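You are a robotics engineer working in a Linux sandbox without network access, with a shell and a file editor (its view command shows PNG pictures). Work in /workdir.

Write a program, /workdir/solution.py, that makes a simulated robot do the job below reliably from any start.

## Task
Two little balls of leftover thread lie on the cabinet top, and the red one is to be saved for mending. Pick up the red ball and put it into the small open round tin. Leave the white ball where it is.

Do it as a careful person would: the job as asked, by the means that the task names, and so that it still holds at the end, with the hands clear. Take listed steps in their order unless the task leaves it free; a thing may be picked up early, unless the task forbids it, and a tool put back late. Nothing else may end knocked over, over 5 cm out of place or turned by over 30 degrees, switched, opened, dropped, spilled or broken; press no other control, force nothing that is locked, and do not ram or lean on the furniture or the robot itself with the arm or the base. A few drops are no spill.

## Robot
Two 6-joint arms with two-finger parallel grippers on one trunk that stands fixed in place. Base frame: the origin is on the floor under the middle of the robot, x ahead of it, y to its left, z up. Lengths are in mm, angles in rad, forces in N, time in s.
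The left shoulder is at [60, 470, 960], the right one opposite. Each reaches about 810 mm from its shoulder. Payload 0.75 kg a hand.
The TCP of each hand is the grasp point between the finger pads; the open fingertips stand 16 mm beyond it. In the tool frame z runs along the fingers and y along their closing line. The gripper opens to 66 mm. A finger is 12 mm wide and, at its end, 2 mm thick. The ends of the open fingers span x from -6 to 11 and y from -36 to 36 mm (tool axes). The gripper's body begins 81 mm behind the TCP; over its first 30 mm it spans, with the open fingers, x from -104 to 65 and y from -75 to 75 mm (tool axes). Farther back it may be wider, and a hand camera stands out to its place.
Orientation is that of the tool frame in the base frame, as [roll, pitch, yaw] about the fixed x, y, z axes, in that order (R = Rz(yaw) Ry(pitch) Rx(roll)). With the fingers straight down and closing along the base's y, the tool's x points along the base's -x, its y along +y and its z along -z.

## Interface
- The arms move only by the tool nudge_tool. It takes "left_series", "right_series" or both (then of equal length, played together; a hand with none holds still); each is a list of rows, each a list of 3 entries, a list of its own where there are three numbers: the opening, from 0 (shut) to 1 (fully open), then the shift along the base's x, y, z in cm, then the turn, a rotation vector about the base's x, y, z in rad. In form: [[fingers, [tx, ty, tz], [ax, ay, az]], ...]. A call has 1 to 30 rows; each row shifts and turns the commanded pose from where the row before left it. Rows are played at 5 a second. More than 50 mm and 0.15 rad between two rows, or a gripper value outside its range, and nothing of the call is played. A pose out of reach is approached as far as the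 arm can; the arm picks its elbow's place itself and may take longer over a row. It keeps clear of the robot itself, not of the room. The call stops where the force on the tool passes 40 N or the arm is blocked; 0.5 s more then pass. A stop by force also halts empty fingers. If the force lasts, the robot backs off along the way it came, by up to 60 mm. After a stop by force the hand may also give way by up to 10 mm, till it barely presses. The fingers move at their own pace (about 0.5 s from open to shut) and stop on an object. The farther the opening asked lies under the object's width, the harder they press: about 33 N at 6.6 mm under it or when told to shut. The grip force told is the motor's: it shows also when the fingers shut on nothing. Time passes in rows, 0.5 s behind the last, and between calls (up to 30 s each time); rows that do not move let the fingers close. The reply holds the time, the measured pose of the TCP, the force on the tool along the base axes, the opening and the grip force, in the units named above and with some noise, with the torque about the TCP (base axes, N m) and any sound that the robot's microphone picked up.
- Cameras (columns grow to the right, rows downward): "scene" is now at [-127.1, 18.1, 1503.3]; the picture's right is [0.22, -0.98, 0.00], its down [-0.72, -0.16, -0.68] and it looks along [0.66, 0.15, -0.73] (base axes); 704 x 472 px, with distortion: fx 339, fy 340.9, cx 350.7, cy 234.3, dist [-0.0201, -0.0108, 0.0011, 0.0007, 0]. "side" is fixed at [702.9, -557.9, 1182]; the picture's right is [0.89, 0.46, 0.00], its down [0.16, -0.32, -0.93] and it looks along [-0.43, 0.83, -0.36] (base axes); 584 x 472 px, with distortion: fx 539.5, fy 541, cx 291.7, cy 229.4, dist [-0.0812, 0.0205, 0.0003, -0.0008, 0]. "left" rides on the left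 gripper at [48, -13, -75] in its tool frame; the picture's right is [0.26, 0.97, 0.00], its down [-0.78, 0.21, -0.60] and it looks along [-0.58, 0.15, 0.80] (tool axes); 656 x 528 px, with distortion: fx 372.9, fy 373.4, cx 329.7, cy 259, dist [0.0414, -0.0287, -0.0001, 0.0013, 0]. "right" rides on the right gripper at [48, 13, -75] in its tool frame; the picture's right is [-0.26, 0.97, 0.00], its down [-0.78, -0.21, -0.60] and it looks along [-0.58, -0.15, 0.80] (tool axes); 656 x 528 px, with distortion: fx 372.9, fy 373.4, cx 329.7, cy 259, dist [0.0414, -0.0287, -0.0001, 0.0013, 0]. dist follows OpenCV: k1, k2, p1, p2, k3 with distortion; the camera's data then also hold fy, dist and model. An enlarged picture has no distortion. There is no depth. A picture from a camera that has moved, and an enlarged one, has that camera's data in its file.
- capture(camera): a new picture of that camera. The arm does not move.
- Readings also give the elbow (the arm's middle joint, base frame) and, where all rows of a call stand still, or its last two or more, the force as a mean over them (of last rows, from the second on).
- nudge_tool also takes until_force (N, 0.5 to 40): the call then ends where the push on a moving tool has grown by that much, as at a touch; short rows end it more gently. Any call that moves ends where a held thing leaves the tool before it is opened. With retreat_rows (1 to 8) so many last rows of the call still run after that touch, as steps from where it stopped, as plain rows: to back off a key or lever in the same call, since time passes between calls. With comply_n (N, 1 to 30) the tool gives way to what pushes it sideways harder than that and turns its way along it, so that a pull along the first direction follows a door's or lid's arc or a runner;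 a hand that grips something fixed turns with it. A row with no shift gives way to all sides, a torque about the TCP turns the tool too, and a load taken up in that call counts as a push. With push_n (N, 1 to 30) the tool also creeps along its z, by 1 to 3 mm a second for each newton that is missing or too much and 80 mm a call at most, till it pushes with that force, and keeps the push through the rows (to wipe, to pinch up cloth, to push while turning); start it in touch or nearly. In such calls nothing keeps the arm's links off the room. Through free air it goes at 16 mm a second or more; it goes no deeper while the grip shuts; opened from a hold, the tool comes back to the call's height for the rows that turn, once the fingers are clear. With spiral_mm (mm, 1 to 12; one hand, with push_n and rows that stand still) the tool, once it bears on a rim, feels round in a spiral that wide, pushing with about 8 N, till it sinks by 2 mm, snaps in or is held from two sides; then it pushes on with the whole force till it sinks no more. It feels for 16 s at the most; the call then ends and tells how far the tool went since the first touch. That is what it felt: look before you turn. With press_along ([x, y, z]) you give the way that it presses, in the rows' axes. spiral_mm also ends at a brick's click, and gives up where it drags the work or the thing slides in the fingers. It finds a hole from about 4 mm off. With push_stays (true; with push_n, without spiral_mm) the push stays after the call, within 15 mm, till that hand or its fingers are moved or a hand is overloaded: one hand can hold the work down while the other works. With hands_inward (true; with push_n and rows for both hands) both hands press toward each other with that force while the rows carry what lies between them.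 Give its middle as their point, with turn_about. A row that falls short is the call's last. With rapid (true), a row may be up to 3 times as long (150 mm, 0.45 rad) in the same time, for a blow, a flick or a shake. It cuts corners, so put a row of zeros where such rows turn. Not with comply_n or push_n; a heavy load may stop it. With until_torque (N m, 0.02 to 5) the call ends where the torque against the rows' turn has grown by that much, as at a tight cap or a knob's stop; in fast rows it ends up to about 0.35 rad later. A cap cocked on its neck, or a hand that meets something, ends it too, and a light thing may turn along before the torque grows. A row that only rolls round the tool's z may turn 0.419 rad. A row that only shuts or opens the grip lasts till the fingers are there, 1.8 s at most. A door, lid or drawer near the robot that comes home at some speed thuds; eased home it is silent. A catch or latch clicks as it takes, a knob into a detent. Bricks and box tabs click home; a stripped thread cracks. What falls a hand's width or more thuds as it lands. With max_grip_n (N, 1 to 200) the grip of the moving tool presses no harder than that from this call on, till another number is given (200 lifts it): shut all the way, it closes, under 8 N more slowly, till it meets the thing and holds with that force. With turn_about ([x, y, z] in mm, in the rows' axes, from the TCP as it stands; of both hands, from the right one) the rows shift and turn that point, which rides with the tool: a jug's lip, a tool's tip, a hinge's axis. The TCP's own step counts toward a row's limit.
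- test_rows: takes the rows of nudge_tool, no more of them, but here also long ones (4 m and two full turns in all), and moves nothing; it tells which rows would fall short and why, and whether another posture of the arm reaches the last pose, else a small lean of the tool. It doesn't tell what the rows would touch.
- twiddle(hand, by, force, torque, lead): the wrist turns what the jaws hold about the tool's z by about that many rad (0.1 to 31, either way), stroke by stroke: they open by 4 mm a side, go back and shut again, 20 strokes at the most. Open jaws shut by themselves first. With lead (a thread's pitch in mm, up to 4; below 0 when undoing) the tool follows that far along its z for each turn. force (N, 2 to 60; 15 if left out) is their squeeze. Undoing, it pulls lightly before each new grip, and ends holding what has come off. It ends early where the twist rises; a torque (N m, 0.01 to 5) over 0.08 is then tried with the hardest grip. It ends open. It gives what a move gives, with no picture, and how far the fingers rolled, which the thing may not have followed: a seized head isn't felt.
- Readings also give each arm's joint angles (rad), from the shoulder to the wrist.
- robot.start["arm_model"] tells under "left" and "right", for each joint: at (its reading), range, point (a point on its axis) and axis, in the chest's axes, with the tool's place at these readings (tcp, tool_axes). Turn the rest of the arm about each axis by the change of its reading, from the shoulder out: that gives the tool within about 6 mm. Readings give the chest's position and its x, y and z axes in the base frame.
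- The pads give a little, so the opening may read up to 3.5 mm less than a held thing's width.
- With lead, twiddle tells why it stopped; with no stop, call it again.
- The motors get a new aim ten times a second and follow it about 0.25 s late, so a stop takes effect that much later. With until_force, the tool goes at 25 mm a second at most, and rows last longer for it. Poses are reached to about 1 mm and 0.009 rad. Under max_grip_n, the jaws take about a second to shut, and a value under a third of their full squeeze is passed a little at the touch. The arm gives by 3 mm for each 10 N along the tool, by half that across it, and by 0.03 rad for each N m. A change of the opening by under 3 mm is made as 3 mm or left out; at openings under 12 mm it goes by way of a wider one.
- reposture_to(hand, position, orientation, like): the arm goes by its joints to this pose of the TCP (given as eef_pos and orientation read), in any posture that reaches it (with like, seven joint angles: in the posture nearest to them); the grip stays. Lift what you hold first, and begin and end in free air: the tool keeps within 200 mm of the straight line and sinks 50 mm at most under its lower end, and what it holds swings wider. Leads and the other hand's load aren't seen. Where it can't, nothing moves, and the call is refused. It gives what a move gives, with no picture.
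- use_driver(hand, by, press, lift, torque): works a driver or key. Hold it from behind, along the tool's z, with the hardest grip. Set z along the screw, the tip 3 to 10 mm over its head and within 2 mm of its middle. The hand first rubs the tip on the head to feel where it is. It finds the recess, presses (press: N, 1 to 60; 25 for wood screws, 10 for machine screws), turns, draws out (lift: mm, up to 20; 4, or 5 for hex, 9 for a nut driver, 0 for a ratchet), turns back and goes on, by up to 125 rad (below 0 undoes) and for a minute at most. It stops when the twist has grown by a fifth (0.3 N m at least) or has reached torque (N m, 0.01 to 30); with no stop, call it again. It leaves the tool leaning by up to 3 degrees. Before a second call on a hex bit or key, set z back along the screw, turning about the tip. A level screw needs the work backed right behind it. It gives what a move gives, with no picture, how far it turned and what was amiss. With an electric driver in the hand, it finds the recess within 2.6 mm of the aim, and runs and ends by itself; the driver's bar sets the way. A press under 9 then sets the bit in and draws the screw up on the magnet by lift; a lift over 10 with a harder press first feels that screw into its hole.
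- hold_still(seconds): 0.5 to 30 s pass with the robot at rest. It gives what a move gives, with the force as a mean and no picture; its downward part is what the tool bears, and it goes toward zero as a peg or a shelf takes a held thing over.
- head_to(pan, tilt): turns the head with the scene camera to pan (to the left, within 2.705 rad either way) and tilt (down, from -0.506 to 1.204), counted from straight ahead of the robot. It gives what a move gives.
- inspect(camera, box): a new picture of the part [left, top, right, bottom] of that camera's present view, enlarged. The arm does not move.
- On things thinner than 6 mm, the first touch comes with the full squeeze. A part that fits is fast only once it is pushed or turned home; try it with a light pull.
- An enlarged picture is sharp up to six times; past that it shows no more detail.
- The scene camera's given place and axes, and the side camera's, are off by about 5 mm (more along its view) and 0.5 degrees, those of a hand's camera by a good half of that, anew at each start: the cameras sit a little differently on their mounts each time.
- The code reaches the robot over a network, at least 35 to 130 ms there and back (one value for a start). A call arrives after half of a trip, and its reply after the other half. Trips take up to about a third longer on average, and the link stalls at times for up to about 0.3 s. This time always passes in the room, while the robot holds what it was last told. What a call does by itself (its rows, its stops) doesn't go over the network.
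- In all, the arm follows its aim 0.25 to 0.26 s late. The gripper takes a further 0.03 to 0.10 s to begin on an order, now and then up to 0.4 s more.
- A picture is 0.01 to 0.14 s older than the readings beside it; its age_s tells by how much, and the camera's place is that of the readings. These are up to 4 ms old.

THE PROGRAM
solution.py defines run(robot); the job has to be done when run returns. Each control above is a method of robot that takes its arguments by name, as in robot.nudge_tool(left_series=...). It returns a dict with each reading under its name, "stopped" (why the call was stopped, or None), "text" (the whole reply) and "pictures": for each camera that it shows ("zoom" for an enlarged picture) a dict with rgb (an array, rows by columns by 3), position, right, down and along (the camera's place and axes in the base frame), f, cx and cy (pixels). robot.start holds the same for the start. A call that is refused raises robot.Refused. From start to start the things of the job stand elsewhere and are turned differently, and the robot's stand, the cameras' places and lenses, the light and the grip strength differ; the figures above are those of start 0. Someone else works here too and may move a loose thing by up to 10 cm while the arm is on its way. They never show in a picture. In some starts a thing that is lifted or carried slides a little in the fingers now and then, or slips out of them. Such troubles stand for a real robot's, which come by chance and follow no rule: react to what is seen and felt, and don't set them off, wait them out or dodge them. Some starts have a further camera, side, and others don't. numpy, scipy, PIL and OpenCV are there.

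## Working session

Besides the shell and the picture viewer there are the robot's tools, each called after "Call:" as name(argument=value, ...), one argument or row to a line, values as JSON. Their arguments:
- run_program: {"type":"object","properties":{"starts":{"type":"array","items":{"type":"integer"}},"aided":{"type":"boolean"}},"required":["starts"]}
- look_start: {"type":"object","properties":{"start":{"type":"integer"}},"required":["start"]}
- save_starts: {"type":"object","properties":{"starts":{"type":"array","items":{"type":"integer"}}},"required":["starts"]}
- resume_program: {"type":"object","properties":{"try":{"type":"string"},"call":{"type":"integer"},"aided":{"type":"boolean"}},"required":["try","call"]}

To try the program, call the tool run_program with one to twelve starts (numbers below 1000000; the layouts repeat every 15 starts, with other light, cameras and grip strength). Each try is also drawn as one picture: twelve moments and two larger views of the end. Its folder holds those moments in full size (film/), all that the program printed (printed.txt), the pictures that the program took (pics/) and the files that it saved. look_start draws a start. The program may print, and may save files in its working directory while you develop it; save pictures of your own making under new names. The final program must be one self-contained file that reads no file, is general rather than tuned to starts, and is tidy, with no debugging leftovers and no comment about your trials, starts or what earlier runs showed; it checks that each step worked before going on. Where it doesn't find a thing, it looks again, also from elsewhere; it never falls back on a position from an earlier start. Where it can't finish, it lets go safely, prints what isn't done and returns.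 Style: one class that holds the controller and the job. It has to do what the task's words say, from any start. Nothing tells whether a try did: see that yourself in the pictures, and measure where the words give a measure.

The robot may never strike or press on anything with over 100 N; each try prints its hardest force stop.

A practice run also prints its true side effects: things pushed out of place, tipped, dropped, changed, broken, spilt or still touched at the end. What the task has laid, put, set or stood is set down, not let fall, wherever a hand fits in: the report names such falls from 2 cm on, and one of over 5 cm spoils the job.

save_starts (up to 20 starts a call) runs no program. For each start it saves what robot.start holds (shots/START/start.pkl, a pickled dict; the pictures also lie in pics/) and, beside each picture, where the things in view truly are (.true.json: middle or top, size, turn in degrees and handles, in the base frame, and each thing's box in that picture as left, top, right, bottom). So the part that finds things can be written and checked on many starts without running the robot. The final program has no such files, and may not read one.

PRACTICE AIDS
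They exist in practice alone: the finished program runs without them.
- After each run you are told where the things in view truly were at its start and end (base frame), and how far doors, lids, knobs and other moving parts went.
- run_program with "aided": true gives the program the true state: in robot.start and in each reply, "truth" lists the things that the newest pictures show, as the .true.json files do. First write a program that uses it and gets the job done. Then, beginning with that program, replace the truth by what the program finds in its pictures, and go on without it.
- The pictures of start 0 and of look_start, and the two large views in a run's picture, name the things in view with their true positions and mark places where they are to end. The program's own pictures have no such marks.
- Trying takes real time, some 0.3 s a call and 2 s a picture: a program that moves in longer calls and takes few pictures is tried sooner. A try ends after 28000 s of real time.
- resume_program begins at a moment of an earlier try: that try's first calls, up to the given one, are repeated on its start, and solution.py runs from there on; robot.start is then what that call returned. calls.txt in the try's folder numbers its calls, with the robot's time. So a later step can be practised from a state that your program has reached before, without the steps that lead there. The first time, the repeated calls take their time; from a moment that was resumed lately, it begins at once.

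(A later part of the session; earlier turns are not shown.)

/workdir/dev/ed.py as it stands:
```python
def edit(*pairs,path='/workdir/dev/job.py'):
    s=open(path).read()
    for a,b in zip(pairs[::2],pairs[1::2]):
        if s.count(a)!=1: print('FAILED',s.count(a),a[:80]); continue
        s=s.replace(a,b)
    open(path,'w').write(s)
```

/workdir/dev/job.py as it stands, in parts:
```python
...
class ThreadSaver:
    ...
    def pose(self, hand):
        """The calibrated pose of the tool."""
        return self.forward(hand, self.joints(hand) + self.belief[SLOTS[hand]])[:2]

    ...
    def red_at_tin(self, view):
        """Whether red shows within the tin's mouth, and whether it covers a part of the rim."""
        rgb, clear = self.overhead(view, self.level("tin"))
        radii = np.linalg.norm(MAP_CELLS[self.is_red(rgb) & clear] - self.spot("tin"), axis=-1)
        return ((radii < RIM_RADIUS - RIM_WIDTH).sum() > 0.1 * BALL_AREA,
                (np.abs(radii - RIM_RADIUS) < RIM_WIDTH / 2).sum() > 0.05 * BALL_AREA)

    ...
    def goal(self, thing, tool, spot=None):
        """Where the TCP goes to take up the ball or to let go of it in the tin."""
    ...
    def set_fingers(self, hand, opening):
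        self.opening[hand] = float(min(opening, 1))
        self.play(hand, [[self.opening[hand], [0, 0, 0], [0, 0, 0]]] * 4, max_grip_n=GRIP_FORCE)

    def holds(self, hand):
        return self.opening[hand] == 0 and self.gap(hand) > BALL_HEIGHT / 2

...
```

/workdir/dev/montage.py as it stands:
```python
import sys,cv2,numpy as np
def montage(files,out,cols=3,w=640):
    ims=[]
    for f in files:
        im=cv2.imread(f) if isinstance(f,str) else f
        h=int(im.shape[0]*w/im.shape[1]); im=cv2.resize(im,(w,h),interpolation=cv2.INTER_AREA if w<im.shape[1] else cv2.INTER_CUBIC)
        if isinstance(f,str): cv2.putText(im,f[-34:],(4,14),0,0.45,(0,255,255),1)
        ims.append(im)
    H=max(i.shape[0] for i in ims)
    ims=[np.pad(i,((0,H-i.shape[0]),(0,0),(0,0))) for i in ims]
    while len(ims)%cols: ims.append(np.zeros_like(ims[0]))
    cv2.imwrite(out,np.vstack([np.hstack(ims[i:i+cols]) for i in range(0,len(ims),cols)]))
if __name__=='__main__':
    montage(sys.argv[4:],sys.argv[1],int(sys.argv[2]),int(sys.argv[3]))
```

```bash
cd /workdir/dev && python3 - <<'P'
from ed import edit
edit('''tool, tolerance=3.5):''','''tool, tries=1):''',
'''        for most_to_go in (16, 7):
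            miss = place - self.pose(hand)[0]
            if np.linalg.norm(miss) < tolerance or''','''        for most_to_go in (16, 7)[:tries]:
            miss = place - self.pose(hand)[0]
            if np.linalg.norm(miss) < 3.5 or''',
'''- [0, 0, lower], tool) > 7''','''- [0, 0, lower], tool, tries=2) > 7''',
'''self.goal("tin", tool), tool) > 9''','''self.goal("tin", tool), tool) > 10''',
''', tool, tolerance=6)''',''', tool)''',
'''        if not self.holds(hand):
            raise RuntimeError("the fingers shut on nothing")
''','''        if not self.holds(hand):
            self.set_fingers(hand, 0.75)
            raise RuntimeError("the fingers shut on nothing")
''',
'''                inside, on_rim = self.red_at_tin(view)
                self.ball_on_rim = on_rim
                return inside and not on_rim
''','''                inside, self.ball_on_rim = self.red_at_tin(view)
                return inside and not self.ball_on_rim
''')
P
cd /workdir && cp dev/job.py solution.py && python3 -m py_compile solution.py && awk 'length>112' solution.py; diff dev/job_v017.py solution.py; python3 -c "
print([s%15 for s in (150012,165013,180014,195000,210008,225001,240002,255003,270004,285005,300006,315007)])"
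```

```text
565c565
<     def settle(self, hand, place, tool, tolerance=3.5):
---
>     def settle(self, hand, place, tool, tries=1):
568c568
<         for most_to_go in (16, 7):
---
>         for most_to_go in (16, 7)[:tries]:
570c570
<             if np.linalg.norm(miss) < tolerance or miss @ tool[:, 2] > most_to_go:
---
>             if np.linalg.norm(miss) < 3.5 or miss @ tool[:, 2] > most_to_go:
670,672c670,671
<                 inside, on_rim = self.red_at_tin(view)
<                 self.ball_on_rim = on_rim
<                 return inside and not on_rim
---
>                 inside, self.ball_on_rim = self.red_at_tin(view)
>                 return inside and not self.ball_on_rim
679c678
<         if self.settle(hand, self.goal("ball", tool) - [0, 0, lower], tool) > 7:
---
>         if self.settle(hand, self.goal("ball", tool) - [0, 0, lower], tool, tries=2) > 7:
685a685
>             self.set_fingers(hand, 0.75)
696c696
<         if self.settle(hand, self.goal("tin", tool), tool) > 9:
---
>         if self.settle(hand, self.goal("tin", tool), tool) > 10:
720c720
<             self.settle(hand, self.goal("ball", tool, spot) + [0, 0, 2], tool, tolerance=6)
---
>             self.settle(hand, self.goal("ball", tool, spot) + [0, 0, 2], tool)
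[12, 13, 14, 0, 8, 1, 2, 3, 4, 5, 6, 7]
```

Call:
run_program(
  starts=[150012,165013,180014,195000,210008,225001,240002,255003,270004,285005,300006,315007],
)

```text
start 150012: the program ran to its end; ended at 60 s after 42 calls; force stops 0; side effects: none; picture: runs/020_start150012/film.png
truly, at the start (base frame, mm): thread tangle middle [425.0, 11.0, 779.0], turned -118.0 degrees; snap tin top [472.0, 166.0, 776.0], turned 45.0 degrees; pattern binder middle [550.0, 410.0, 903.0], turned -90.0 degrees; snap tin middle [472.0, 166.0, 792.0], turned 45.0 degrees; pattern binder middle [600.0, 410.0, 913.0], turned -90.0 degrees; file box middle [570.0, 410.0, 872.0], turned -90.0 degrees; pattern binder middle [650.0, 410.0, 948.0], turned -90.0 degrees; thread tangle middle [630.0, -69.0, 779.0], turned -90.0 degrees
truly, at the end (base frame, mm): thread tangle middle [471.0, 166.0, 783.0], turned -140.0 degrees; snap tin top [472.0, 166.0, 776.0], turned 45.0 degrees; pattern binder middle [550.0, 410.0, 903.0], turned -90.0 degrees; pattern binder middle [600.0, 410.0, 913.0], turned -90.0 degrees; snap tin middle [472.0, 166.0, 792.0], turned 45.0 degrees; file box middle [570.0, 410.0, 872.0], turned -90.0 degrees; pattern binder middle [650.0, 410.0, 948.0], turned -90.0 degrees
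truly, parts that move: right credenza door turns from 0 (shut) to 105 (open) degrees: 0 at the start, 0 to 0 on the way, 0 at the end
Done: the red ball lies in the tin.

start 165013: the program ran to its end; ended at 60 s after 39 calls; force stops 0; side effects: none; picture: runs/020_start165013/film.png
truly, at the start (base frame, mm): thread tangle middle [512.0, 3.0, 779.0], turned -91.0 degrees; snap tin top [616.0, 100.0, 776.0], turned -90.0 degrees; pattern binder middle [500.0, 460.0, 903.0], turned -90.0 degrees; snap tin middle [616.0, 100.0, 792.0], turned -90.0 degrees; pattern binder middle [550.0, 460.0, 913.0], turned -90.0 degrees; file box middle [520.0, 460.0, 872.0], turned -90.0 degrees; thread tangle middle [696.0, -110.0, 779.0], turned -90.0 degrees; pattern binder middle [600.0, 460.0, 948.0], turned -90.0 degrees
truly, at the end (base frame, mm): thread tangle middle [623.0, 94.0, 783.0], turned -91.0 degrees; snap tin top [615.0, 99.0, 776.0], turned -90.0 degrees; pattern binder middle [500.0, 460.0, 903.0], turned -90.0 degrees; pattern binder middle [550.0, 460.0, 913.0], turned -90.0 degrees; file box middle [520.0, 460.0, 872.0], turned -90.0 degrees; pattern binder middle [600.0, 460.0, 948.0], turned -90.0 degrees
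truly, parts that move: right credenza door turns from 0 (shut) to 105 (open) degrees: 0 at the start, 0 to 0 on the way, 0 at the end
Done: the red ball lies in the tin.

start 180014: the program ran to its end; ended at 54 s after 39 calls; force stops 0; side effects: none; picture: runs/020_start180014/film.png
truly, at the start (base frame, mm): thread tangle middle [314.0, -111.0, 779.0], turned -85.0 degrees; snap tin top [479.0, -149.0, 776.0], turned 30.0 degrees; snap tin middle [479.0, -149.0, 792.0], turned 30.0 degrees; thread tangle middle [530.0, -262.0, 779.0], turned -90.0 degrees; pattern binder middle [450.0, 410.0, 903.0], turned -90.0 degrees; pattern binder middle [500.0, 410.0, 913.0], turned -90.0 degrees; file box middle [470.0, 410.0, 872.0], turned -90.0 degrees; pattern binder middle [550.0, 410.0, 948.0], turned -90.0 degrees
truly, at the end (base frame, mm): thread tangle middle [475.0, -151.0, 783.0], turned -81.0 degrees; snap tin top [479.0, -149.0, 776.0], turned 30.0 degrees; pattern binder middle [450.0, 410.0, 903.0], turned -90.0 degrees; pattern binder middle [500.0, 410.0, 913.0], turned -90.0 degrees; file box middle [470.0, 410.0, 872.0], turned -90.0 degrees; pattern binder middle [550.0, 410.0, 948.0], turned -90.0 degrees; snap tin middle [479.0, -149.0, 792.0], turned 30.0 degrees; thread tangle middle [530.0, -262.0, 779.0], turned -90.0 degrees
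Done: the red ball lies in the tin.

start 195000: the program ran to its end; ended at 60 s after 41 calls; force stops 0; side effects: none; picture: runs/020_start195000/film.png
truly, at the start (base frame, mm): thread tangle middle [562.0, -55.0, 779.0], turned 164.0 degrees; snap tin top [565.0, 150.0, 776.0], turned 10.0 degrees; snap tin middle [565.0, 150.0, 792.0], turned 10.0 degrees
truly, at the end (base frame, mm): thread tangle middle [554.0, 155.0, 783.0], turned 166.0 degrees; snap tin top [565.0, 150.0, 776.0], turned 10.0 degrees; pattern binder middle [550.0, 460.0, 903.0], turned -90.0 degrees; pattern binder middle [600.0, 460.0, 913.0], turned -90.0 degrees; file box middle [570.0, 460.0, 872.0], turned -90.0 degrees
Done: the red ball lies in the tin.

start 210008: the program ran to its end; ended at 59 s after 39 calls; force stops 0; side effects: none; picture: runs/020_start210008/film.png
truly, at the start (base frame, mm): thread tangle middle [297.0, -128.0, 779.0], turned 108.0 degrees; snap tin top [363.0, 103.0, 776.0], turned -158.0 degrees; snap tin middle [363.0, 103.0, 792.0], turned -158.0 degrees; thread tangle middle [533.0, -160.0, 779.0], turned -90.0 degrees; pattern binder middle [500.0, 410.0, 903.0], turned -90.0 degrees; pattern binder middle [550.0, 410.0, 913.0], turned -90.0 degrees; file box middle [520.0, 410.0, 872.0], turned -90.0 degrees; pattern binder middle [600.0, 410.0, 948.0], turned -90.0 degrees
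truly, at the end (base frame, mm): thread tangle middle [366.0, 106.0, 783.0], turned 116.0 degrees; snap tin top [362.0, 101.0, 776.0], turned -159.0 degrees; pattern binder middle [500.0, 410.0, 903.0], turned -90.0 degrees; pattern binder middle [550.0, 410.0, 913.0], turned -90.0 degrees; file box middle [520.0, 410.0, 872.0], turned -90.0 degrees; snap tin middle [362.0, 101.0, 792.0], turned -159.0 degrees; pattern binder middle [600.0, 410.0, 948.0], turned -90.0 degrees
truly, parts that move: right credenza door turns from 0 (shut) to 105 (open) degrees: 0 at the start, 0 to 0 on the way, 0 at the end
Done: the red ball lies in the tin.

start 225001: the program ran to its end; ended at 56 s after 41 calls; force stops 0; side effects: none; picture: runs/020_start225001/film.png
truly, at the start (base frame, mm): thread tangle middle [426.0, 54.0, 779.0], turned -162.0 degrees; snap tin top [427.0, 229.0, 776.0], turned -49.0 degrees; pattern binder middle [550.0, 460.0, 903.0], turned -90.0 degrees; thread tangle middle [433.0, -110.0, 779.0], turned -90.0 degrees; pattern binder middle [600.0, 460.0, 913.0], turned -90.0 degrees; pattern binder middle [650.0, 460.0, 948.0], turned -90.0 degrees; file box middle [570.0, 460.0, 872.0], turned -90.0 degrees; snap tin middle [427.0, 229.0, 792.0], turned -49.0 degrees
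truly, at the end (base frame, mm): thread tangle middle [427.0, 229.0, 783.0], turned -170.0 degrees; snap tin top [427.0, 229.0, 776.0], turned -49.0 degrees; snap tin middle [427.0, 229.0, 792.0], turned -49.0 degrees; pattern binder middle [550.0, 460.0, 903.0], turned -90.0 degrees; pattern binder middle [600.0, 460.0, 913.0], turned -90.0 degrees; thread tangle middle [433.0, -110.0, 779.0], turned -90.0 degrees; file box middle [570.0, 460.0, 872.0], turned -90.0 degrees
truly, parts that move: right credenza door turns from 0 (shut) to 105 (open) degrees: 0 at the start, 0 to 0 on the way, 0 at the end
Done: the red ball lies in the tin.

start 240002: the program ran to its end; ended at 56 s after 39 calls; force stops 0; side effects: none; picture: runs/020_start240002/film.png
truly, at the start (base frame, mm): thread tangle middle [427.0, -112.0, 779.0], turned 171.0 degrees; snap tin top [505.0, -151.0, 776.0], turned -102.0 degrees; snap tin middle [505.0, -151.0, 792.0], turned -102.0 degrees; thread tangle middle [580.0, -279.0, 779.0], turned -90.0 degrees; pattern binder middle [500.0, 410.0, 903.0], turned -90.0 degrees; pattern binder middle [550.0, 410.0, 913.0], turned -90.0 degrees; file box middle [520.0, 410.0, 872.0], turned -90.0 degrees
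truly, at the end (base frame, mm): thread tangle middle [504.0, -153.0, 783.0], turned 109.0 degrees; snap tin top [505.0, -151.0, 776.0], turned -102.0 degrees; pattern binder middle [500.0, 410.0, 903.0], turned -90.0 degrees; pattern binder middle [550.0, 410.0, 913.0], turned -90.0 degrees; file box middle [520.0, 410.0, 872.0], turned -90.0 degrees; pattern binder middle [600.0, 410.0, 948.0], turned -90.0 degrees; snap tin middle [505.0, -151.0, 792.0], turned -102.0 degrees
truly, parts that move: right credenza door turns from 0 (shut) to 105 (open) degrees: 0 at the start, 0 to 0 on the way, 0 at the end
Done: the red ball lies in the tin.

start 255003: the program ran to its end; ended at 56 s after 39 calls; force stops 0; side effects: none; picture: runs/020_start255003/film.png
truly, at the start (base frame, mm): thread tangle middle [300.0, -155.0, 779.0], turned 39.0 degrees; snap tin top [247.0, 57.0, 776.0], turned 142.0 degrees; snap tin middle [247.0, 57.0, 792.0], turned 142.0 degrees; thread tangle middle [366.0, -110.0, 779.0], turned -90.0 degrees
truly, at the end (base frame, mm): thread tangle middle [242.0, 55.0, 783.0], turned 78.0 degrees; snap tin top [247.0, 57.0, 776.0], turned 142.0 degrees; pattern binder middle [450.0, 460.0, 903.0], turned -90.0 degrees; pattern binder middle [500.0, 460.0, 913.0], turned -90.0 degrees; file box middle [470.0, 460.0, 872.0], turned -90.0 degrees; pattern binder middle [550.0, 460.0, 948.0], turned -90.0 degrees; thread tangle middle [366.0, -110.0, 779.0], turned -90.0 degrees; snap tin middle [247.0, 57.0, 792.0], turned 142.0 degrees
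Done: the red ball lies in the tin.

start 270004: the program ran to its end; ended at 54 s after 39 calls; force stops 0; side effects: none; picture: runs/020_start270004/film.png
truly, at the start (base frame, mm): thread tangle middle [329.0, -99.0, 779.0], turned -116.0 degrees; snap tin top [416.0, -60.0, 776.0], turned -33.0 degrees; snap tin middle [416.0, -60.0, 792.0], turned -33.0 degrees; thread tangle middle [530.0, -222.0, 779.0], turned -90.0 degrees; pattern binder middle [450.0, 410.0, 903.0], turned -90.0 degrees; pattern binder middle [500.0, 410.0, 913.0], turned -90.0 degrees; pattern binder middle [550.0, 410.0, 948.0], turned -90.0 degrees; file box middle [470.0, 410.0, 872.0], turned -90.0 degrees
truly, at the end (base frame, mm): thread tangle middle [414.0, -63.0, 783.0], turned -86.0 degrees; snap tin top [416.0, -61.0, 776.0], turned -32.0 degrees; pattern binder middle [450.0, 410.0, 903.0], turned -90.0 degrees; pattern binder middle [500.0, 410.0, 913.0], turned -90.0 degrees; file box middle [470.0, 410.0, 872.0], turned -90.0 degrees; pattern binder middle [550.0, 410.0, 948.0], turned -90.0 degrees; thread tangle middle [530.0, -222.0, 779.0], turned -90.0 degrees; snap tin middle [416.0, -61.0, 792.0], turned -32.0 degrees
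Done: the red ball lies in the tin.

start 285005: the program ran to its end; ended at 56 s after 41 calls; force stops 0; side effects: none; picture: runs/020_start285005/film.png
truly, at the start (base frame, mm): thread tangle middle [426.0, -166.0, 779.0], turned -9.0 degrees; snap tin top [432.0, -71.0, 776.0], turned 42.0 degrees; snap tin middle [432.0, -71.0, 792.0], turned 42.0 degrees; thread tangle middle [580.0, -237.0, 779.0], turned -90.0 degrees
truly, at the end (base frame, mm): thread tangle middle [432.0, -71.0, 783.0], turned -36.0 degrees; snap tin top [432.0, -71.0, 776.0], turned 41.0 degrees; pattern binder middle [500.0, 460.0, 903.0], turned -90.0 degrees; pattern binder middle [550.0, 460.0, 913.0], turned -90.0 degrees; file box middle [520.0, 460.0, 872.0], turned -90.0 degrees; pattern binder middle [600.0, 460.0, 948.0], turned -90.0 degrees; snap tin middle [432.0, -71.0, 792.0], turned 41.0 degrees
truly, parts that move: right credenza door turns from 0 (shut) to 105 (open) degrees: 0 at the start, 0 to 0 on the way, 0 at the end
Done: the red ball lies in the tin.

start 300006: the program ran to its end; ended at 55 s after 41 calls; force stops 0; side effects: none; picture: runs/020_start300006/film.png
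truly, at the start (base frame, mm): thread tangle middle [248.0, -11.0, 779.0], turned 110.0 degrees; snap tin top [349.0, -24.0, 776.0], turned 39.0 degrees; thread tangle middle [383.0, -160.0, 779.0], turned -90.0 degrees; snap tin middle [349.0, -24.0, 792.0], turned 39.0 degrees; pattern binder middle [450.0, 410.0, 903.0], turned -90.0 degrees; pattern binder middle [500.0, 410.0, 913.0], turned -90.0 degrees; file box middle [470.0, 410.0, 872.0], turned -90.0 degrees; pattern binder middle [550.0, 410.0, 948.0], turned -90.0 degrees
truly, at the end (base frame, mm): thread tangle middle [349.0, -24.0, 783.0], turned 115.0 degrees; snap tin top [350.0, -23.0, 776.0], turned 39.0 degrees; pattern binder middle [450.0, 410.0, 903.0], turned -90.0 degrees; pattern binder middle [500.0, 410.0, 913.0], turned -90.0 degrees; file box middle [470.0, 410.0, 872.0], turned -90.0 degrees; pattern binder middle [550.0, 410.0, 948.0], turned -90.0 degrees; thread tangle middle [383.0, -160.0, 779.0], turned -90.0 degrees; snap tin middle [350.0, -23.0, 792.0], turned 39.0 degrees
Done: the red ball lies in the tin.

start 315007: the program ran to its end; ended at 55 s after 39 calls; force stops 0; side effects: none; picture: runs/020_start315007/film.png
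truly, at the start (base frame, mm): thread tangle middle [539.0, 108.0, 779.0], turned -13.0 degrees; snap tin top [405.0, 235.0, 776.0], turned -81.0 degrees; snap tin middle [405.0, 235.0, 792.0], turned -81.0 degrees; pattern binder middle [550.0, 460.0, 903.0], turned -90.0 degrees; pattern binder middle [600.0, 460.0, 913.0], turned -90.0 degrees; thread tangle middle [630.0, 18.0, 779.0], turned -90.0 degrees; file box middle [570.0, 460.0, 872.0], turned -90.0 degrees; pattern binder middle [650.0, 460.0, 948.0], turned -90.0 degrees
truly, at the end (base frame, mm): thread tangle middle [405.0, 237.0, 783.0], turned -8.0 degrees; snap tin top [405.0, 235.0, 776.0], turned -81.0 degrees; snap tin middle [405.0, 235.0, 792.0], turned -81.0 degrees; pattern binder middle [550.0, 460.0, 903.0], turned -90.0 degrees; pattern binder middle [600.0, 460.0, 913.0], turned -90.0 degrees; file box middle [570.0, 460.0, 872.0], turned -90.0 degrees
truly, parts that move: right credenza door turns from 0 (shut) to 105 (open) degrees: 0 at the start, 0 to 0 on the way, 0 at the end
Done: the red ball lies in the tin.
```

Call:
run_program(
  starts=[450009,465010,480011,525000,540013,570001,600014,630008,660003,720011,750000,810013],
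)

```text
start 450009: the program ran to its end; ended at 60 s after 39 calls; force stops 0; side effects: none; picture: runs/021_start450009/film.png
truly, at the start (base frame, mm): thread tangle middle [508.0, -190.0, 779.0], turned -141.0 degrees; snap tin top [450.0, -124.0, 776.0], turned -11.0 degrees; snap tin middle [450.0, -124.0, 792.0], turned -11.0 degrees; thread tangle middle [580.0, -261.0, 779.0], turned -90.0 degrees; pattern binder middle [500.0, 410.0, 903.0], turned -90.0 degrees; pattern binder middle [550.0, 410.0, 913.0], turned -90.0 degrees; file box middle [520.0, 410.0, 872.0], turned -90.0 degrees; pattern binder middle [600.0, 410.0, 948.0], turned -90.0 degrees
truly, at the end (base frame, mm): thread tangle middle [448.0, -126.0, 783.0], turned -81.0 degrees; snap tin top [450.0, -124.0, 776.0], turned -11.0 degrees; pattern binder middle [500.0, 410.0, 903.0], turned -90.0 degrees; pattern binder middle [550.0, 410.0, 913.0], turned -90.0 degrees; file box middle [520.0, 410.0, 872.0], turned -90.0 degrees; pattern binder middle [600.0, 410.0, 948.0], turned -90.0 degrees; snap tin middle [450.0, -124.0, 792.0], turned -11.0 degrees
truly, parts that move: right credenza door turns from 0 (shut) to 105 (open) degrees: 0 at the start, 0 to 0 on the way, 0 at the end
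Done: the red ball lies in the tin.

start 465010: the program ran to its end; ended at 57 s after 39 calls; force stops 0; side effects: none; picture: runs/021_start465010/film.png
truly, at the start (base frame, mm): thread tangle middle [279.0, -126.0, 779.0], turned -125.0 degrees; snap tin top [387.0, -86.0, 776.0], turned 22.0 degrees; snap tin middle [387.0, -86.0, 792.0], turned 22.0 degrees; thread tangle middle [471.0, -160.0, 779.0], turned -90.0 degrees; pattern binder middle [500.0, 410.0, 903.0], turned -90.0 degrees
truly, at the end (base frame, mm): thread tangle middle [384.0, -88.0, 783.0], turned -86.0 degrees; snap tin top [387.0, -86.0, 776.0], turned 22.0 degrees; pattern binder middle [500.0, 410.0, 903.0], turned -90.0 degrees; pattern binder middle [550.0, 410.0, 913.0], turned -90.0 degrees; file box middle [520.0, 410.0, 872.0], turned -90.0 degrees; pattern binder middle [600.0, 410.0, 948.0], turned -90.0 degrees; snap tin middle [387.0, -86.0, 792.0], turned 22.0 degrees; thread tangle middle [471.0, -160.0, 779.0], turned -90.0 degrees
truly, parts that move: right credenza door turns from 0 (shut) to 105 (open) degrees: 0 at the start, 0 to 0 on the way, 0 at the end
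Done: the red ball lies in the tin.

start 480011: the program ran to its end; ended at 57 s after 39 calls; force stops 0; side effects: none; picture: runs/021_start480011/film.png
truly, at the start (base frame, mm): thread tangle middle [622.0, -150.0, 779.0], turned -90.0 degrees; snap tin top [528.0, -13.0, 776.0], turned -36.0 degrees; snap tin middle [528.0, -13.0, 792.0], turned -36.0 degrees; pattern binder middle [500.0, 360.0, 903.0], turned -90.0 degrees; pattern binder middle [550.0, 360.0, 913.0], turned -90.0 degrees; file box middle [520.0, 360.0, 872.0], turned -90.0 degrees
truly, at the end (base frame, mm): thread tangle middle [535.0, -10.0, 783.0], turned -90.0 degrees; snap tin top [528.0, -13.0, 776.0], turned -36.0 degrees; pattern binder middle [500.0, 360.0, 903.0], turned -90.0 degrees; pattern binder middle [550.0, 360.0, 913.0], turned -90.0 degrees; file box middle [520.0, 360.0, 872.0], turned -90.0 degrees; pattern binder middle [600.0, 360.0, 948.0], turned -90.0 degrees
Done: the red ball lies in the tin.

start 525000: the program ran to its end; ended at 59 s after 41 calls; force stops 0; side effects: none; picture: runs/021_start525000/film.png
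truly, at the start (base frame, mm): thread tangle middle [562.0, -55.0, 779.0], turned 164.0 degrees; snap tin top [565.0, 150.0, 776.0], turned 10.0 degrees; snap tin middle [565.0, 150.0, 792.0], turned 10.0 degrees; pattern binder middle [550.0, 460.0, 903.0], turned -90.0 degrees; pattern binder middle [600.0, 460.0, 913.0], turned -90.0 degrees
truly, at the end (base frame, mm): thread tangle middle [555.0, 159.0, 783.0], turned -180.0 degrees; snap tin top [565.0, 151.0, 776.0], turned 9.0 degrees; pattern binder middle [550.0, 460.0, 903.0], turned -90.0 degrees; pattern binder middle [600.0, 460.0, 913.0], turned -90.0 degrees; file box middle [570.0, 460.0, 872.0], turned -90.0 degrees
Done: the red ball lies in the tin.

start 540013: the program ran to its end; ended at 60 s after 39 calls; force stops 0; side effects: none; picture: runs/021_start540013/film.png
truly, at the start (base frame, mm): thread tangle middle [512.0, 3.0, 779.0], turned -91.0 degrees; snap tin top [616.0, 100.0, 776.0], turned -90.0 degrees; pattern binder middle [500.0, 460.0, 903.0], turned -90.0 degrees; pattern binder middle [550.0, 460.0, 913.0], turned -90.0 degrees; file box middle [520.0, 460.0, 872.0], turned -90.0 degrees; pattern binder middle [600.0, 460.0, 948.0], turned -90.0 degrees; snap tin middle [616.0, 100.0, 792.0], turned -90.0 degrees; thread tangle middle [696.0, -110.0, 779.0], turned -90.0 degrees
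truly, at the end (base frame, mm): thread tangle middle [626.0, 96.0, 783.0], turned -86.0 degrees; snap tin top [616.0, 101.0, 776.0], turned -90.0 degrees; pattern binder middle [500.0, 460.0, 903.0], turned -90.0 degrees; pattern binder middle [550.0, 460.0, 913.0], turned -90.0 degrees; file box middle [520.0, 460.0, 872.0], turned -90.0 degrees; pattern binder middle [600.0, 460.0, 948.0], turned -90.0 degrees
truly, parts that move: right credenza door turns from 0 (shut) to 105 (open) degrees: 0 at the start, 0 to 0 on the way, 0 at the end
Done: the red ball lies in the tin.

start 570001: the program ran to its end; ended at 56 s after 39 calls; force stops 0; side effects: none; picture: runs/021_start570001/film.png
truly, at the start (base frame, mm): thread tangle middle [426.0, 54.0, 779.0], turned -162.0 degrees; snap tin top [427.0, 229.0, 776.0], turned -49.0 degrees; thread tangle middle [433.0, -110.0, 779.0], turned -90.0 degrees; pattern binder middle [550.0, 460.0, 903.0], turned -90.0 degrees; pattern binder middle [600.0, 460.0, 913.0], turned -90.0 degrees; snap tin middle [427.0, 229.0, 792.0], turned -49.0 degrees; file box middle [570.0, 460.0, 872.0], turned -90.0 degrees; pattern binder middle [650.0, 460.0, 948.0], turned -90.0 degrees
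truly, at the end (base frame, mm): thread tangle middle [426.0, 229.0, 783.0], turned 178.0 degrees; snap tin top [427.0, 229.0, 776.0], turned -49.0 degrees; snap tin middle [427.0, 229.0, 792.0], turned -49.0 degrees; pattern binder middle [550.0, 460.0, 903.0], turned -90.0 degrees; pattern binder middle [600.0, 460.0, 913.0], turned -90.0 degrees; thread tangle middle [433.0, -110.0, 779.0], turned -90.0 degrees; file box middle [570.0, 460.0, 872.0], turned -90.0 degrees
truly, parts that move: right credenza door turns from 0 (shut) to 105 (open) degrees: 0 at the start, 0 to 0 on the way, 0 at the end
Done: the red ball lies in the tin.

start 600014: the program ran to its end; ended at 56 s after 39 calls; force stops 0; side effects: none; picture: runs/021_start600014/film.png
truly, at the start (base frame, mm): thread tangle middle [314.0, -111.0, 779.0], turned -85.0 degrees; snap tin top [479.0, -149.0, 776.0], turned 30.0 degrees; snap tin middle [479.0, -149.0, 792.0], turned 30.0 degrees; thread tangle middle [530.0, -262.0, 779.0], turned -90.0 degrees; pattern binder middle [450.0, 410.0, 903.0], turned -90.0 degrees; pattern binder middle [500.0, 410.0, 913.0], turned -90.0 degrees; file box middle [470.0, 410.0, 872.0], turned -90.0 degrees
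truly, at the end (base frame, mm): thread tangle middle [479.0, -149.0, 783.0], turned -86.0 degrees; snap tin top [479.0, -149.0, 776.0], turned 30.0 degrees; pattern binder middle [450.0, 410.0, 903.0], turned -90.0 degrees; pattern binder middle [500.0, 410.0, 913.0], turned -90.0 degrees; file box middle [470.0, 410.0, 872.0], turned -90.0 degrees; pattern binder middle [550.0, 410.0, 948.0], turned -90.0 degrees; snap tin middle [479.0, -149.0, 792.0], turned 30.0 degrees; thread tangle middle [530.0, -262.0, 779.0], turned -90.0 degrees
Done: the red ball lies in the tin.

start 630008: the program ran to its end; ended at 62 s after 41 calls; force stops 0; side effects: none; picture: runs/021_start630008/film.png
truly, at the start (base frame, mm): thread tangle middle [297.0, -128.0, 779.0], turned 108.0 degrees; snap tin top [363.0, 103.0, 776.0], turned -158.0 degrees; snap tin middle [363.0, 103.0, 792.0], turned -158.0 degrees; pattern binder middle [500.0, 410.0, 903.0], turned -90.0 degrees; pattern binder middle [550.0, 410.0, 913.0], turned -90.0 degrees; file box middle [520.0, 410.0, 872.0], turned -90.0 degrees; pattern binder middle [600.0, 410.0, 948.0], turned -90.0 degrees; thread tangle middle [533.0, -160.0, 779.0], turned -90.0 degrees
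truly, at the end (base frame, mm): thread tangle middle [369.0, 109.0, 783.0], turned 115.0 degrees; snap tin top [363.0, 103.0, 776.0], turned -158.0 degrees; pattern binder middle [500.0, 410.0, 903.0], turned -90.0 degrees; pattern binder middle [550.0, 410.0, 913.0], turned -90.0 degrees; file box middle [520.0, 410.0, 872.0], turned -90.0 degrees; snap tin middle [363.0, 103.0, 792.0], turned -158.0 degrees; pattern binder middle [600.0, 410.0, 948.0], turned -90.0 degrees
truly, parts that move: right credenza door turns from 0 (shut) to 105 (open) degrees: 0 at the start, 0 to 0 on the way, 0 at the end
Done: the red ball lies in the tin.

start 660003: the program ran to its end; ended at 68 s after 45 calls; force stops 0; side effects: none; picture: runs/021_start660003/film.png
truly, at the start (base frame, mm): thread tangle middle [300.0, -155.0, 779.0], turned 39.0 degrees; snap tin top [247.0, 57.0, 776.0], turned 142.0 degrees; snap tin middle [247.0, 57.0, 792.0], turned 142.0 degrees; thread tangle middle [366.0, -110.0, 779.0], turned -90.0 degrees
truly, at the end (base frame, mm): thread tangle middle [245.0, 54.0, 783.0], turned -46.0 degrees; snap tin top [248.0, 55.0, 776.0], turned 141.0 degrees; pattern binder middle [450.0, 460.0, 903.0], turned -90.0 degrees; pattern binder middle [500.0, 460.0, 913.0], turned -90.0 degrees; file box middle [470.0, 460.0, 872.0], turned -90.0 degrees; pattern binder middle [550.0, 460.0, 948.0], turned -90.0 degrees; thread tangle middle [366.0, -110.0, 779.0], turned -90.0 degrees; snap tin middle [248.0, 55.0, 792.0], turned 141.0 degrees
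Done: the red ball lies in the tin.

start 720011: the program ran to its end; ended at 58 s after 39 calls; force stops 0; side effects: none; picture: runs/021_start720011/film.png
truly, at the start (base frame, mm): thread tangle middle [622.0, -150.0, 779.0], turned -90.0 degrees; snap tin top [528.0, -13.0, 776.0], turned -36.0 degrees; snap tin middle [528.0, -13.0, 792.0], turned -36.0 degrees; pattern binder middle [500.0, 360.0, 903.0], turned -90.0 degrees; pattern binder middle [550.0, 360.0, 913.0], turned -90.0 degrees; file box middle [520.0, 360.0, 872.0], turned -90.0 degrees; pattern binder middle [600.0, 360.0, 948.0], turned -90.0 degrees
truly, at the end (base frame, mm): thread tangle middle [535.0, -11.0, 783.0], turned -77.0 degrees; snap tin top [528.0, -14.0, 776.0], turned -37.0 degrees; pattern binder middle [500.0, 360.0, 903.0], turned -90.0 degrees; pattern binder middle [550.0, 360.0, 913.0], turned -90.0 degrees; file box middle [520.0, 360.0, 872.0], turned -90.0 degrees; pattern binder middle [600.0, 360.0, 948.0], turned -90.0 degrees
Done: the red ball lies in the tin.

start 750000: the program ran to its end; ended at 59 s after 39 calls; force stops 0; side effects: none; picture: runs/021_start750000/film.png
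truly, at the start (base frame, mm): thread tangle middle [562.0, -55.0, 779.0], turned 164.0 degrees; snap tin top [565.0, 150.0, 776.0], turned 10.0 degrees; pattern binder middle [550.0, 460.0, 903.0], turned -90.0 degrees; snap tin middle [565.0, 150.0, 792.0], turned 10.0 degrees; pattern binder middle [600.0, 460.0, 913.0], turned -90.0 degrees; file box middle [570.0, 460.0, 872.0], turned -90.0 degrees; pattern binder middle [650.0, 460.0, 948.0], turned -90.0 degrees
truly, at the end (base frame, mm): thread tangle middle [558.0, 158.0, 783.0], turned 176.0 degrees; snap tin top [565.0, 150.0, 776.0], turned 11.0 degrees; pattern binder middle [550.0, 460.0, 903.0], turned -90.0 degrees; pattern binder middle [600.0, 460.0, 913.0], turned -90.0 degrees; file box middle [570.0, 460.0, 872.0], turned -90.0 degrees
Done: the red ball lies in the tin.

start 810013: the program ran to its end; ended at 65 s after 42 calls; force stops 0; side effects: none; picture: runs/021_start810013/film.png
truly, at the start (base frame, mm): thread tangle middle [512.0, 3.0, 779.0], turned -91.0 degrees; snap tin top [616.0, 100.0, 776.0], turned -90.0 degrees; pattern binder middle [500.0, 460.0, 903.0], turned -90.0 degrees; pattern binder middle [550.0, 460.0, 913.0], turned -90.0 degrees; snap tin middle [616.0, 100.0, 792.0], turned -90.0 degrees; thread tangle middle [696.0, -110.0, 779.0], turned -90.0 degrees; file box middle [520.0, 460.0, 872.0], turned -90.0 degrees; pattern binder middle [600.0, 460.0, 948.0], turned -90.0 degrees
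truly, at the end (base frame, mm): thread tangle middle [625.0, 96.0, 783.0], turned -89.0 degrees; snap tin top [616.0, 100.0, 776.0], turned -90.0 degrees; pattern binder middle [500.0, 460.0, 903.0], turned -90.0 degrees; pattern binder middle [550.0, 460.0, 913.0], turned -90.0 degrees; file box middle [520.0, 460.0, 872.0], turned -90.0 degrees; pattern binder middle [600.0, 460.0, 948.0], turned -90.0 degrees
Done: the red ball lies in the tin.
```

```bash
cd /workdir && cmp solution.py runs/021_start810013/solution.py && cmp solution.py runs/020_start150012/solution.py && echo same && grep -L Done runs/02[01]_*/printed.txt; grep -c Setback runs/02[01]_*/printed.txt | grep -v ':0'; python3 - <<'P'
import glob,sys; sys.path.insert(0,'dev')
import cv2
from montage import montage
ims=[]
for d in sorted(glob.glob('runs/02[01]_*')):
    f=sorted(glob.glob(d+'/pics/*_left.png')+glob.glob(d+'/pics/*_right.png'))[-1]
    im=cv2.imread(f); cv2.putText(im,d.split('start')[-1],(8,510),0,1.2,(0,255,255),2); ims.append(im)
montage(ims,'dev/m1.png',6,320)
P
```

```text
same
```

View /workdir/dev/m1.png

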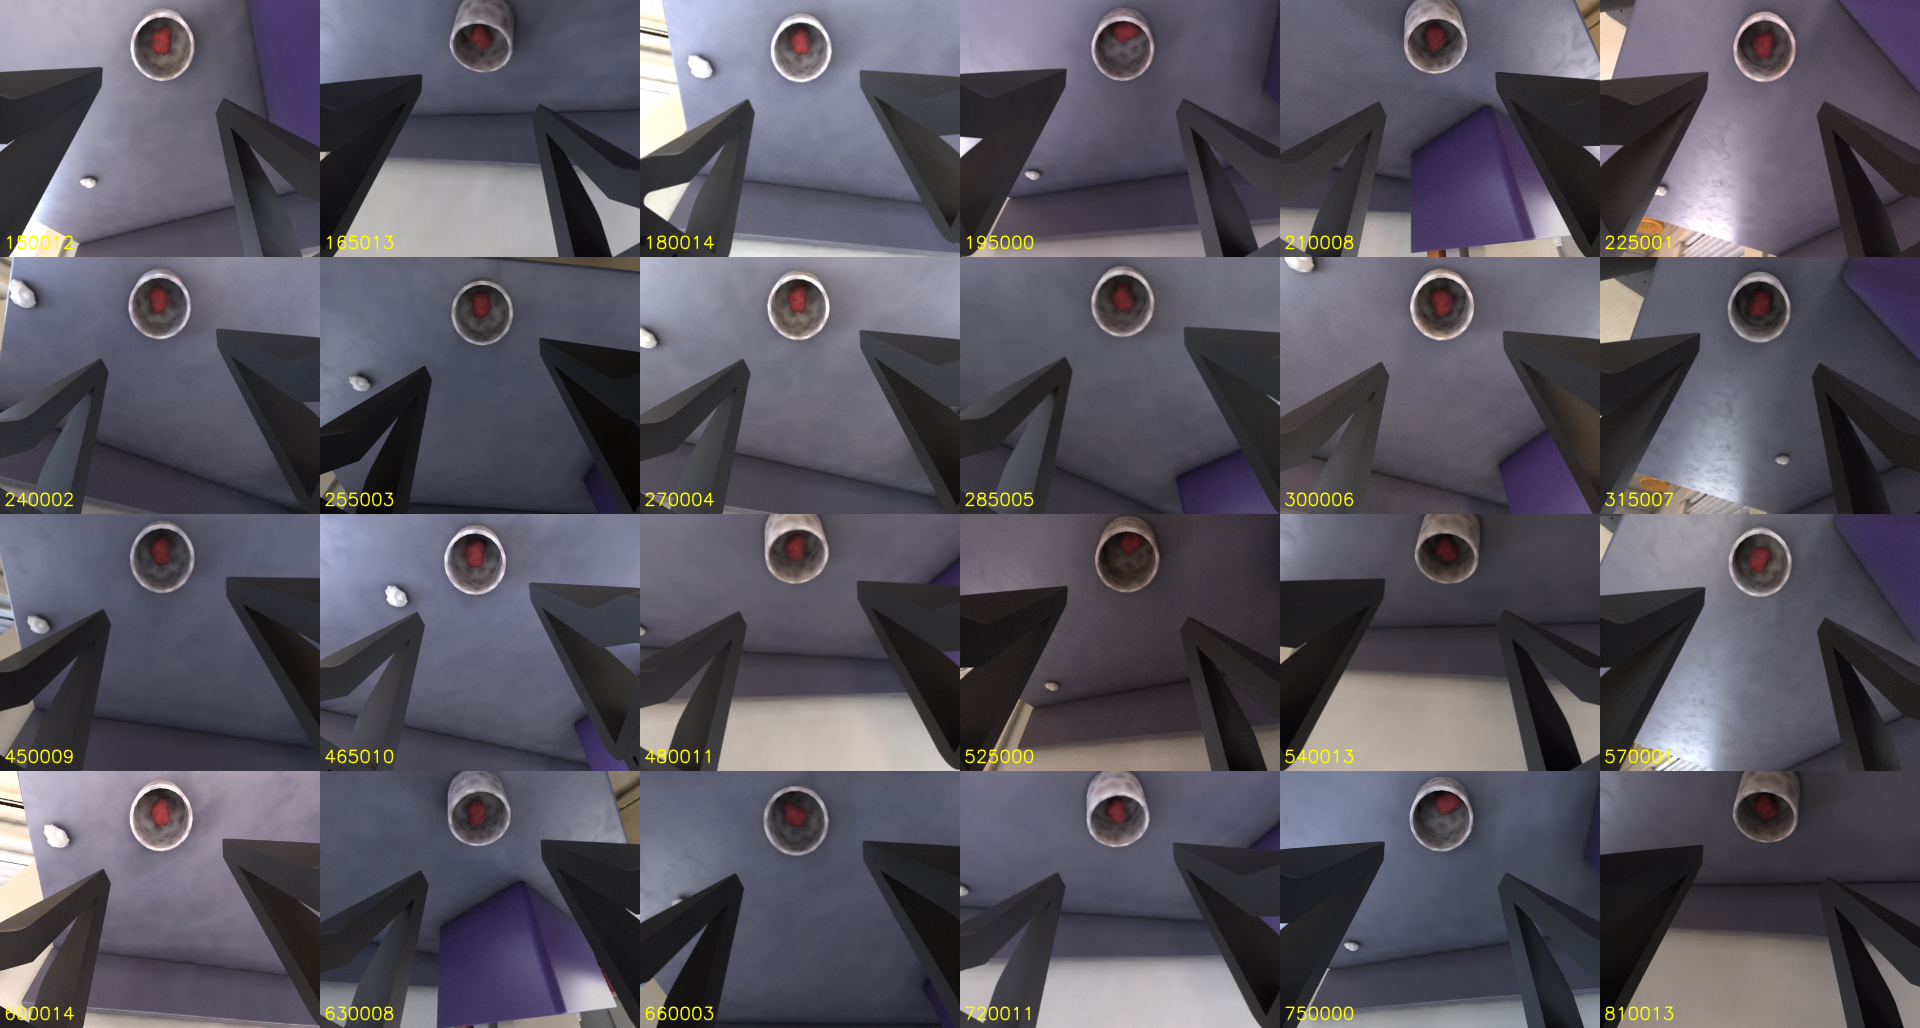

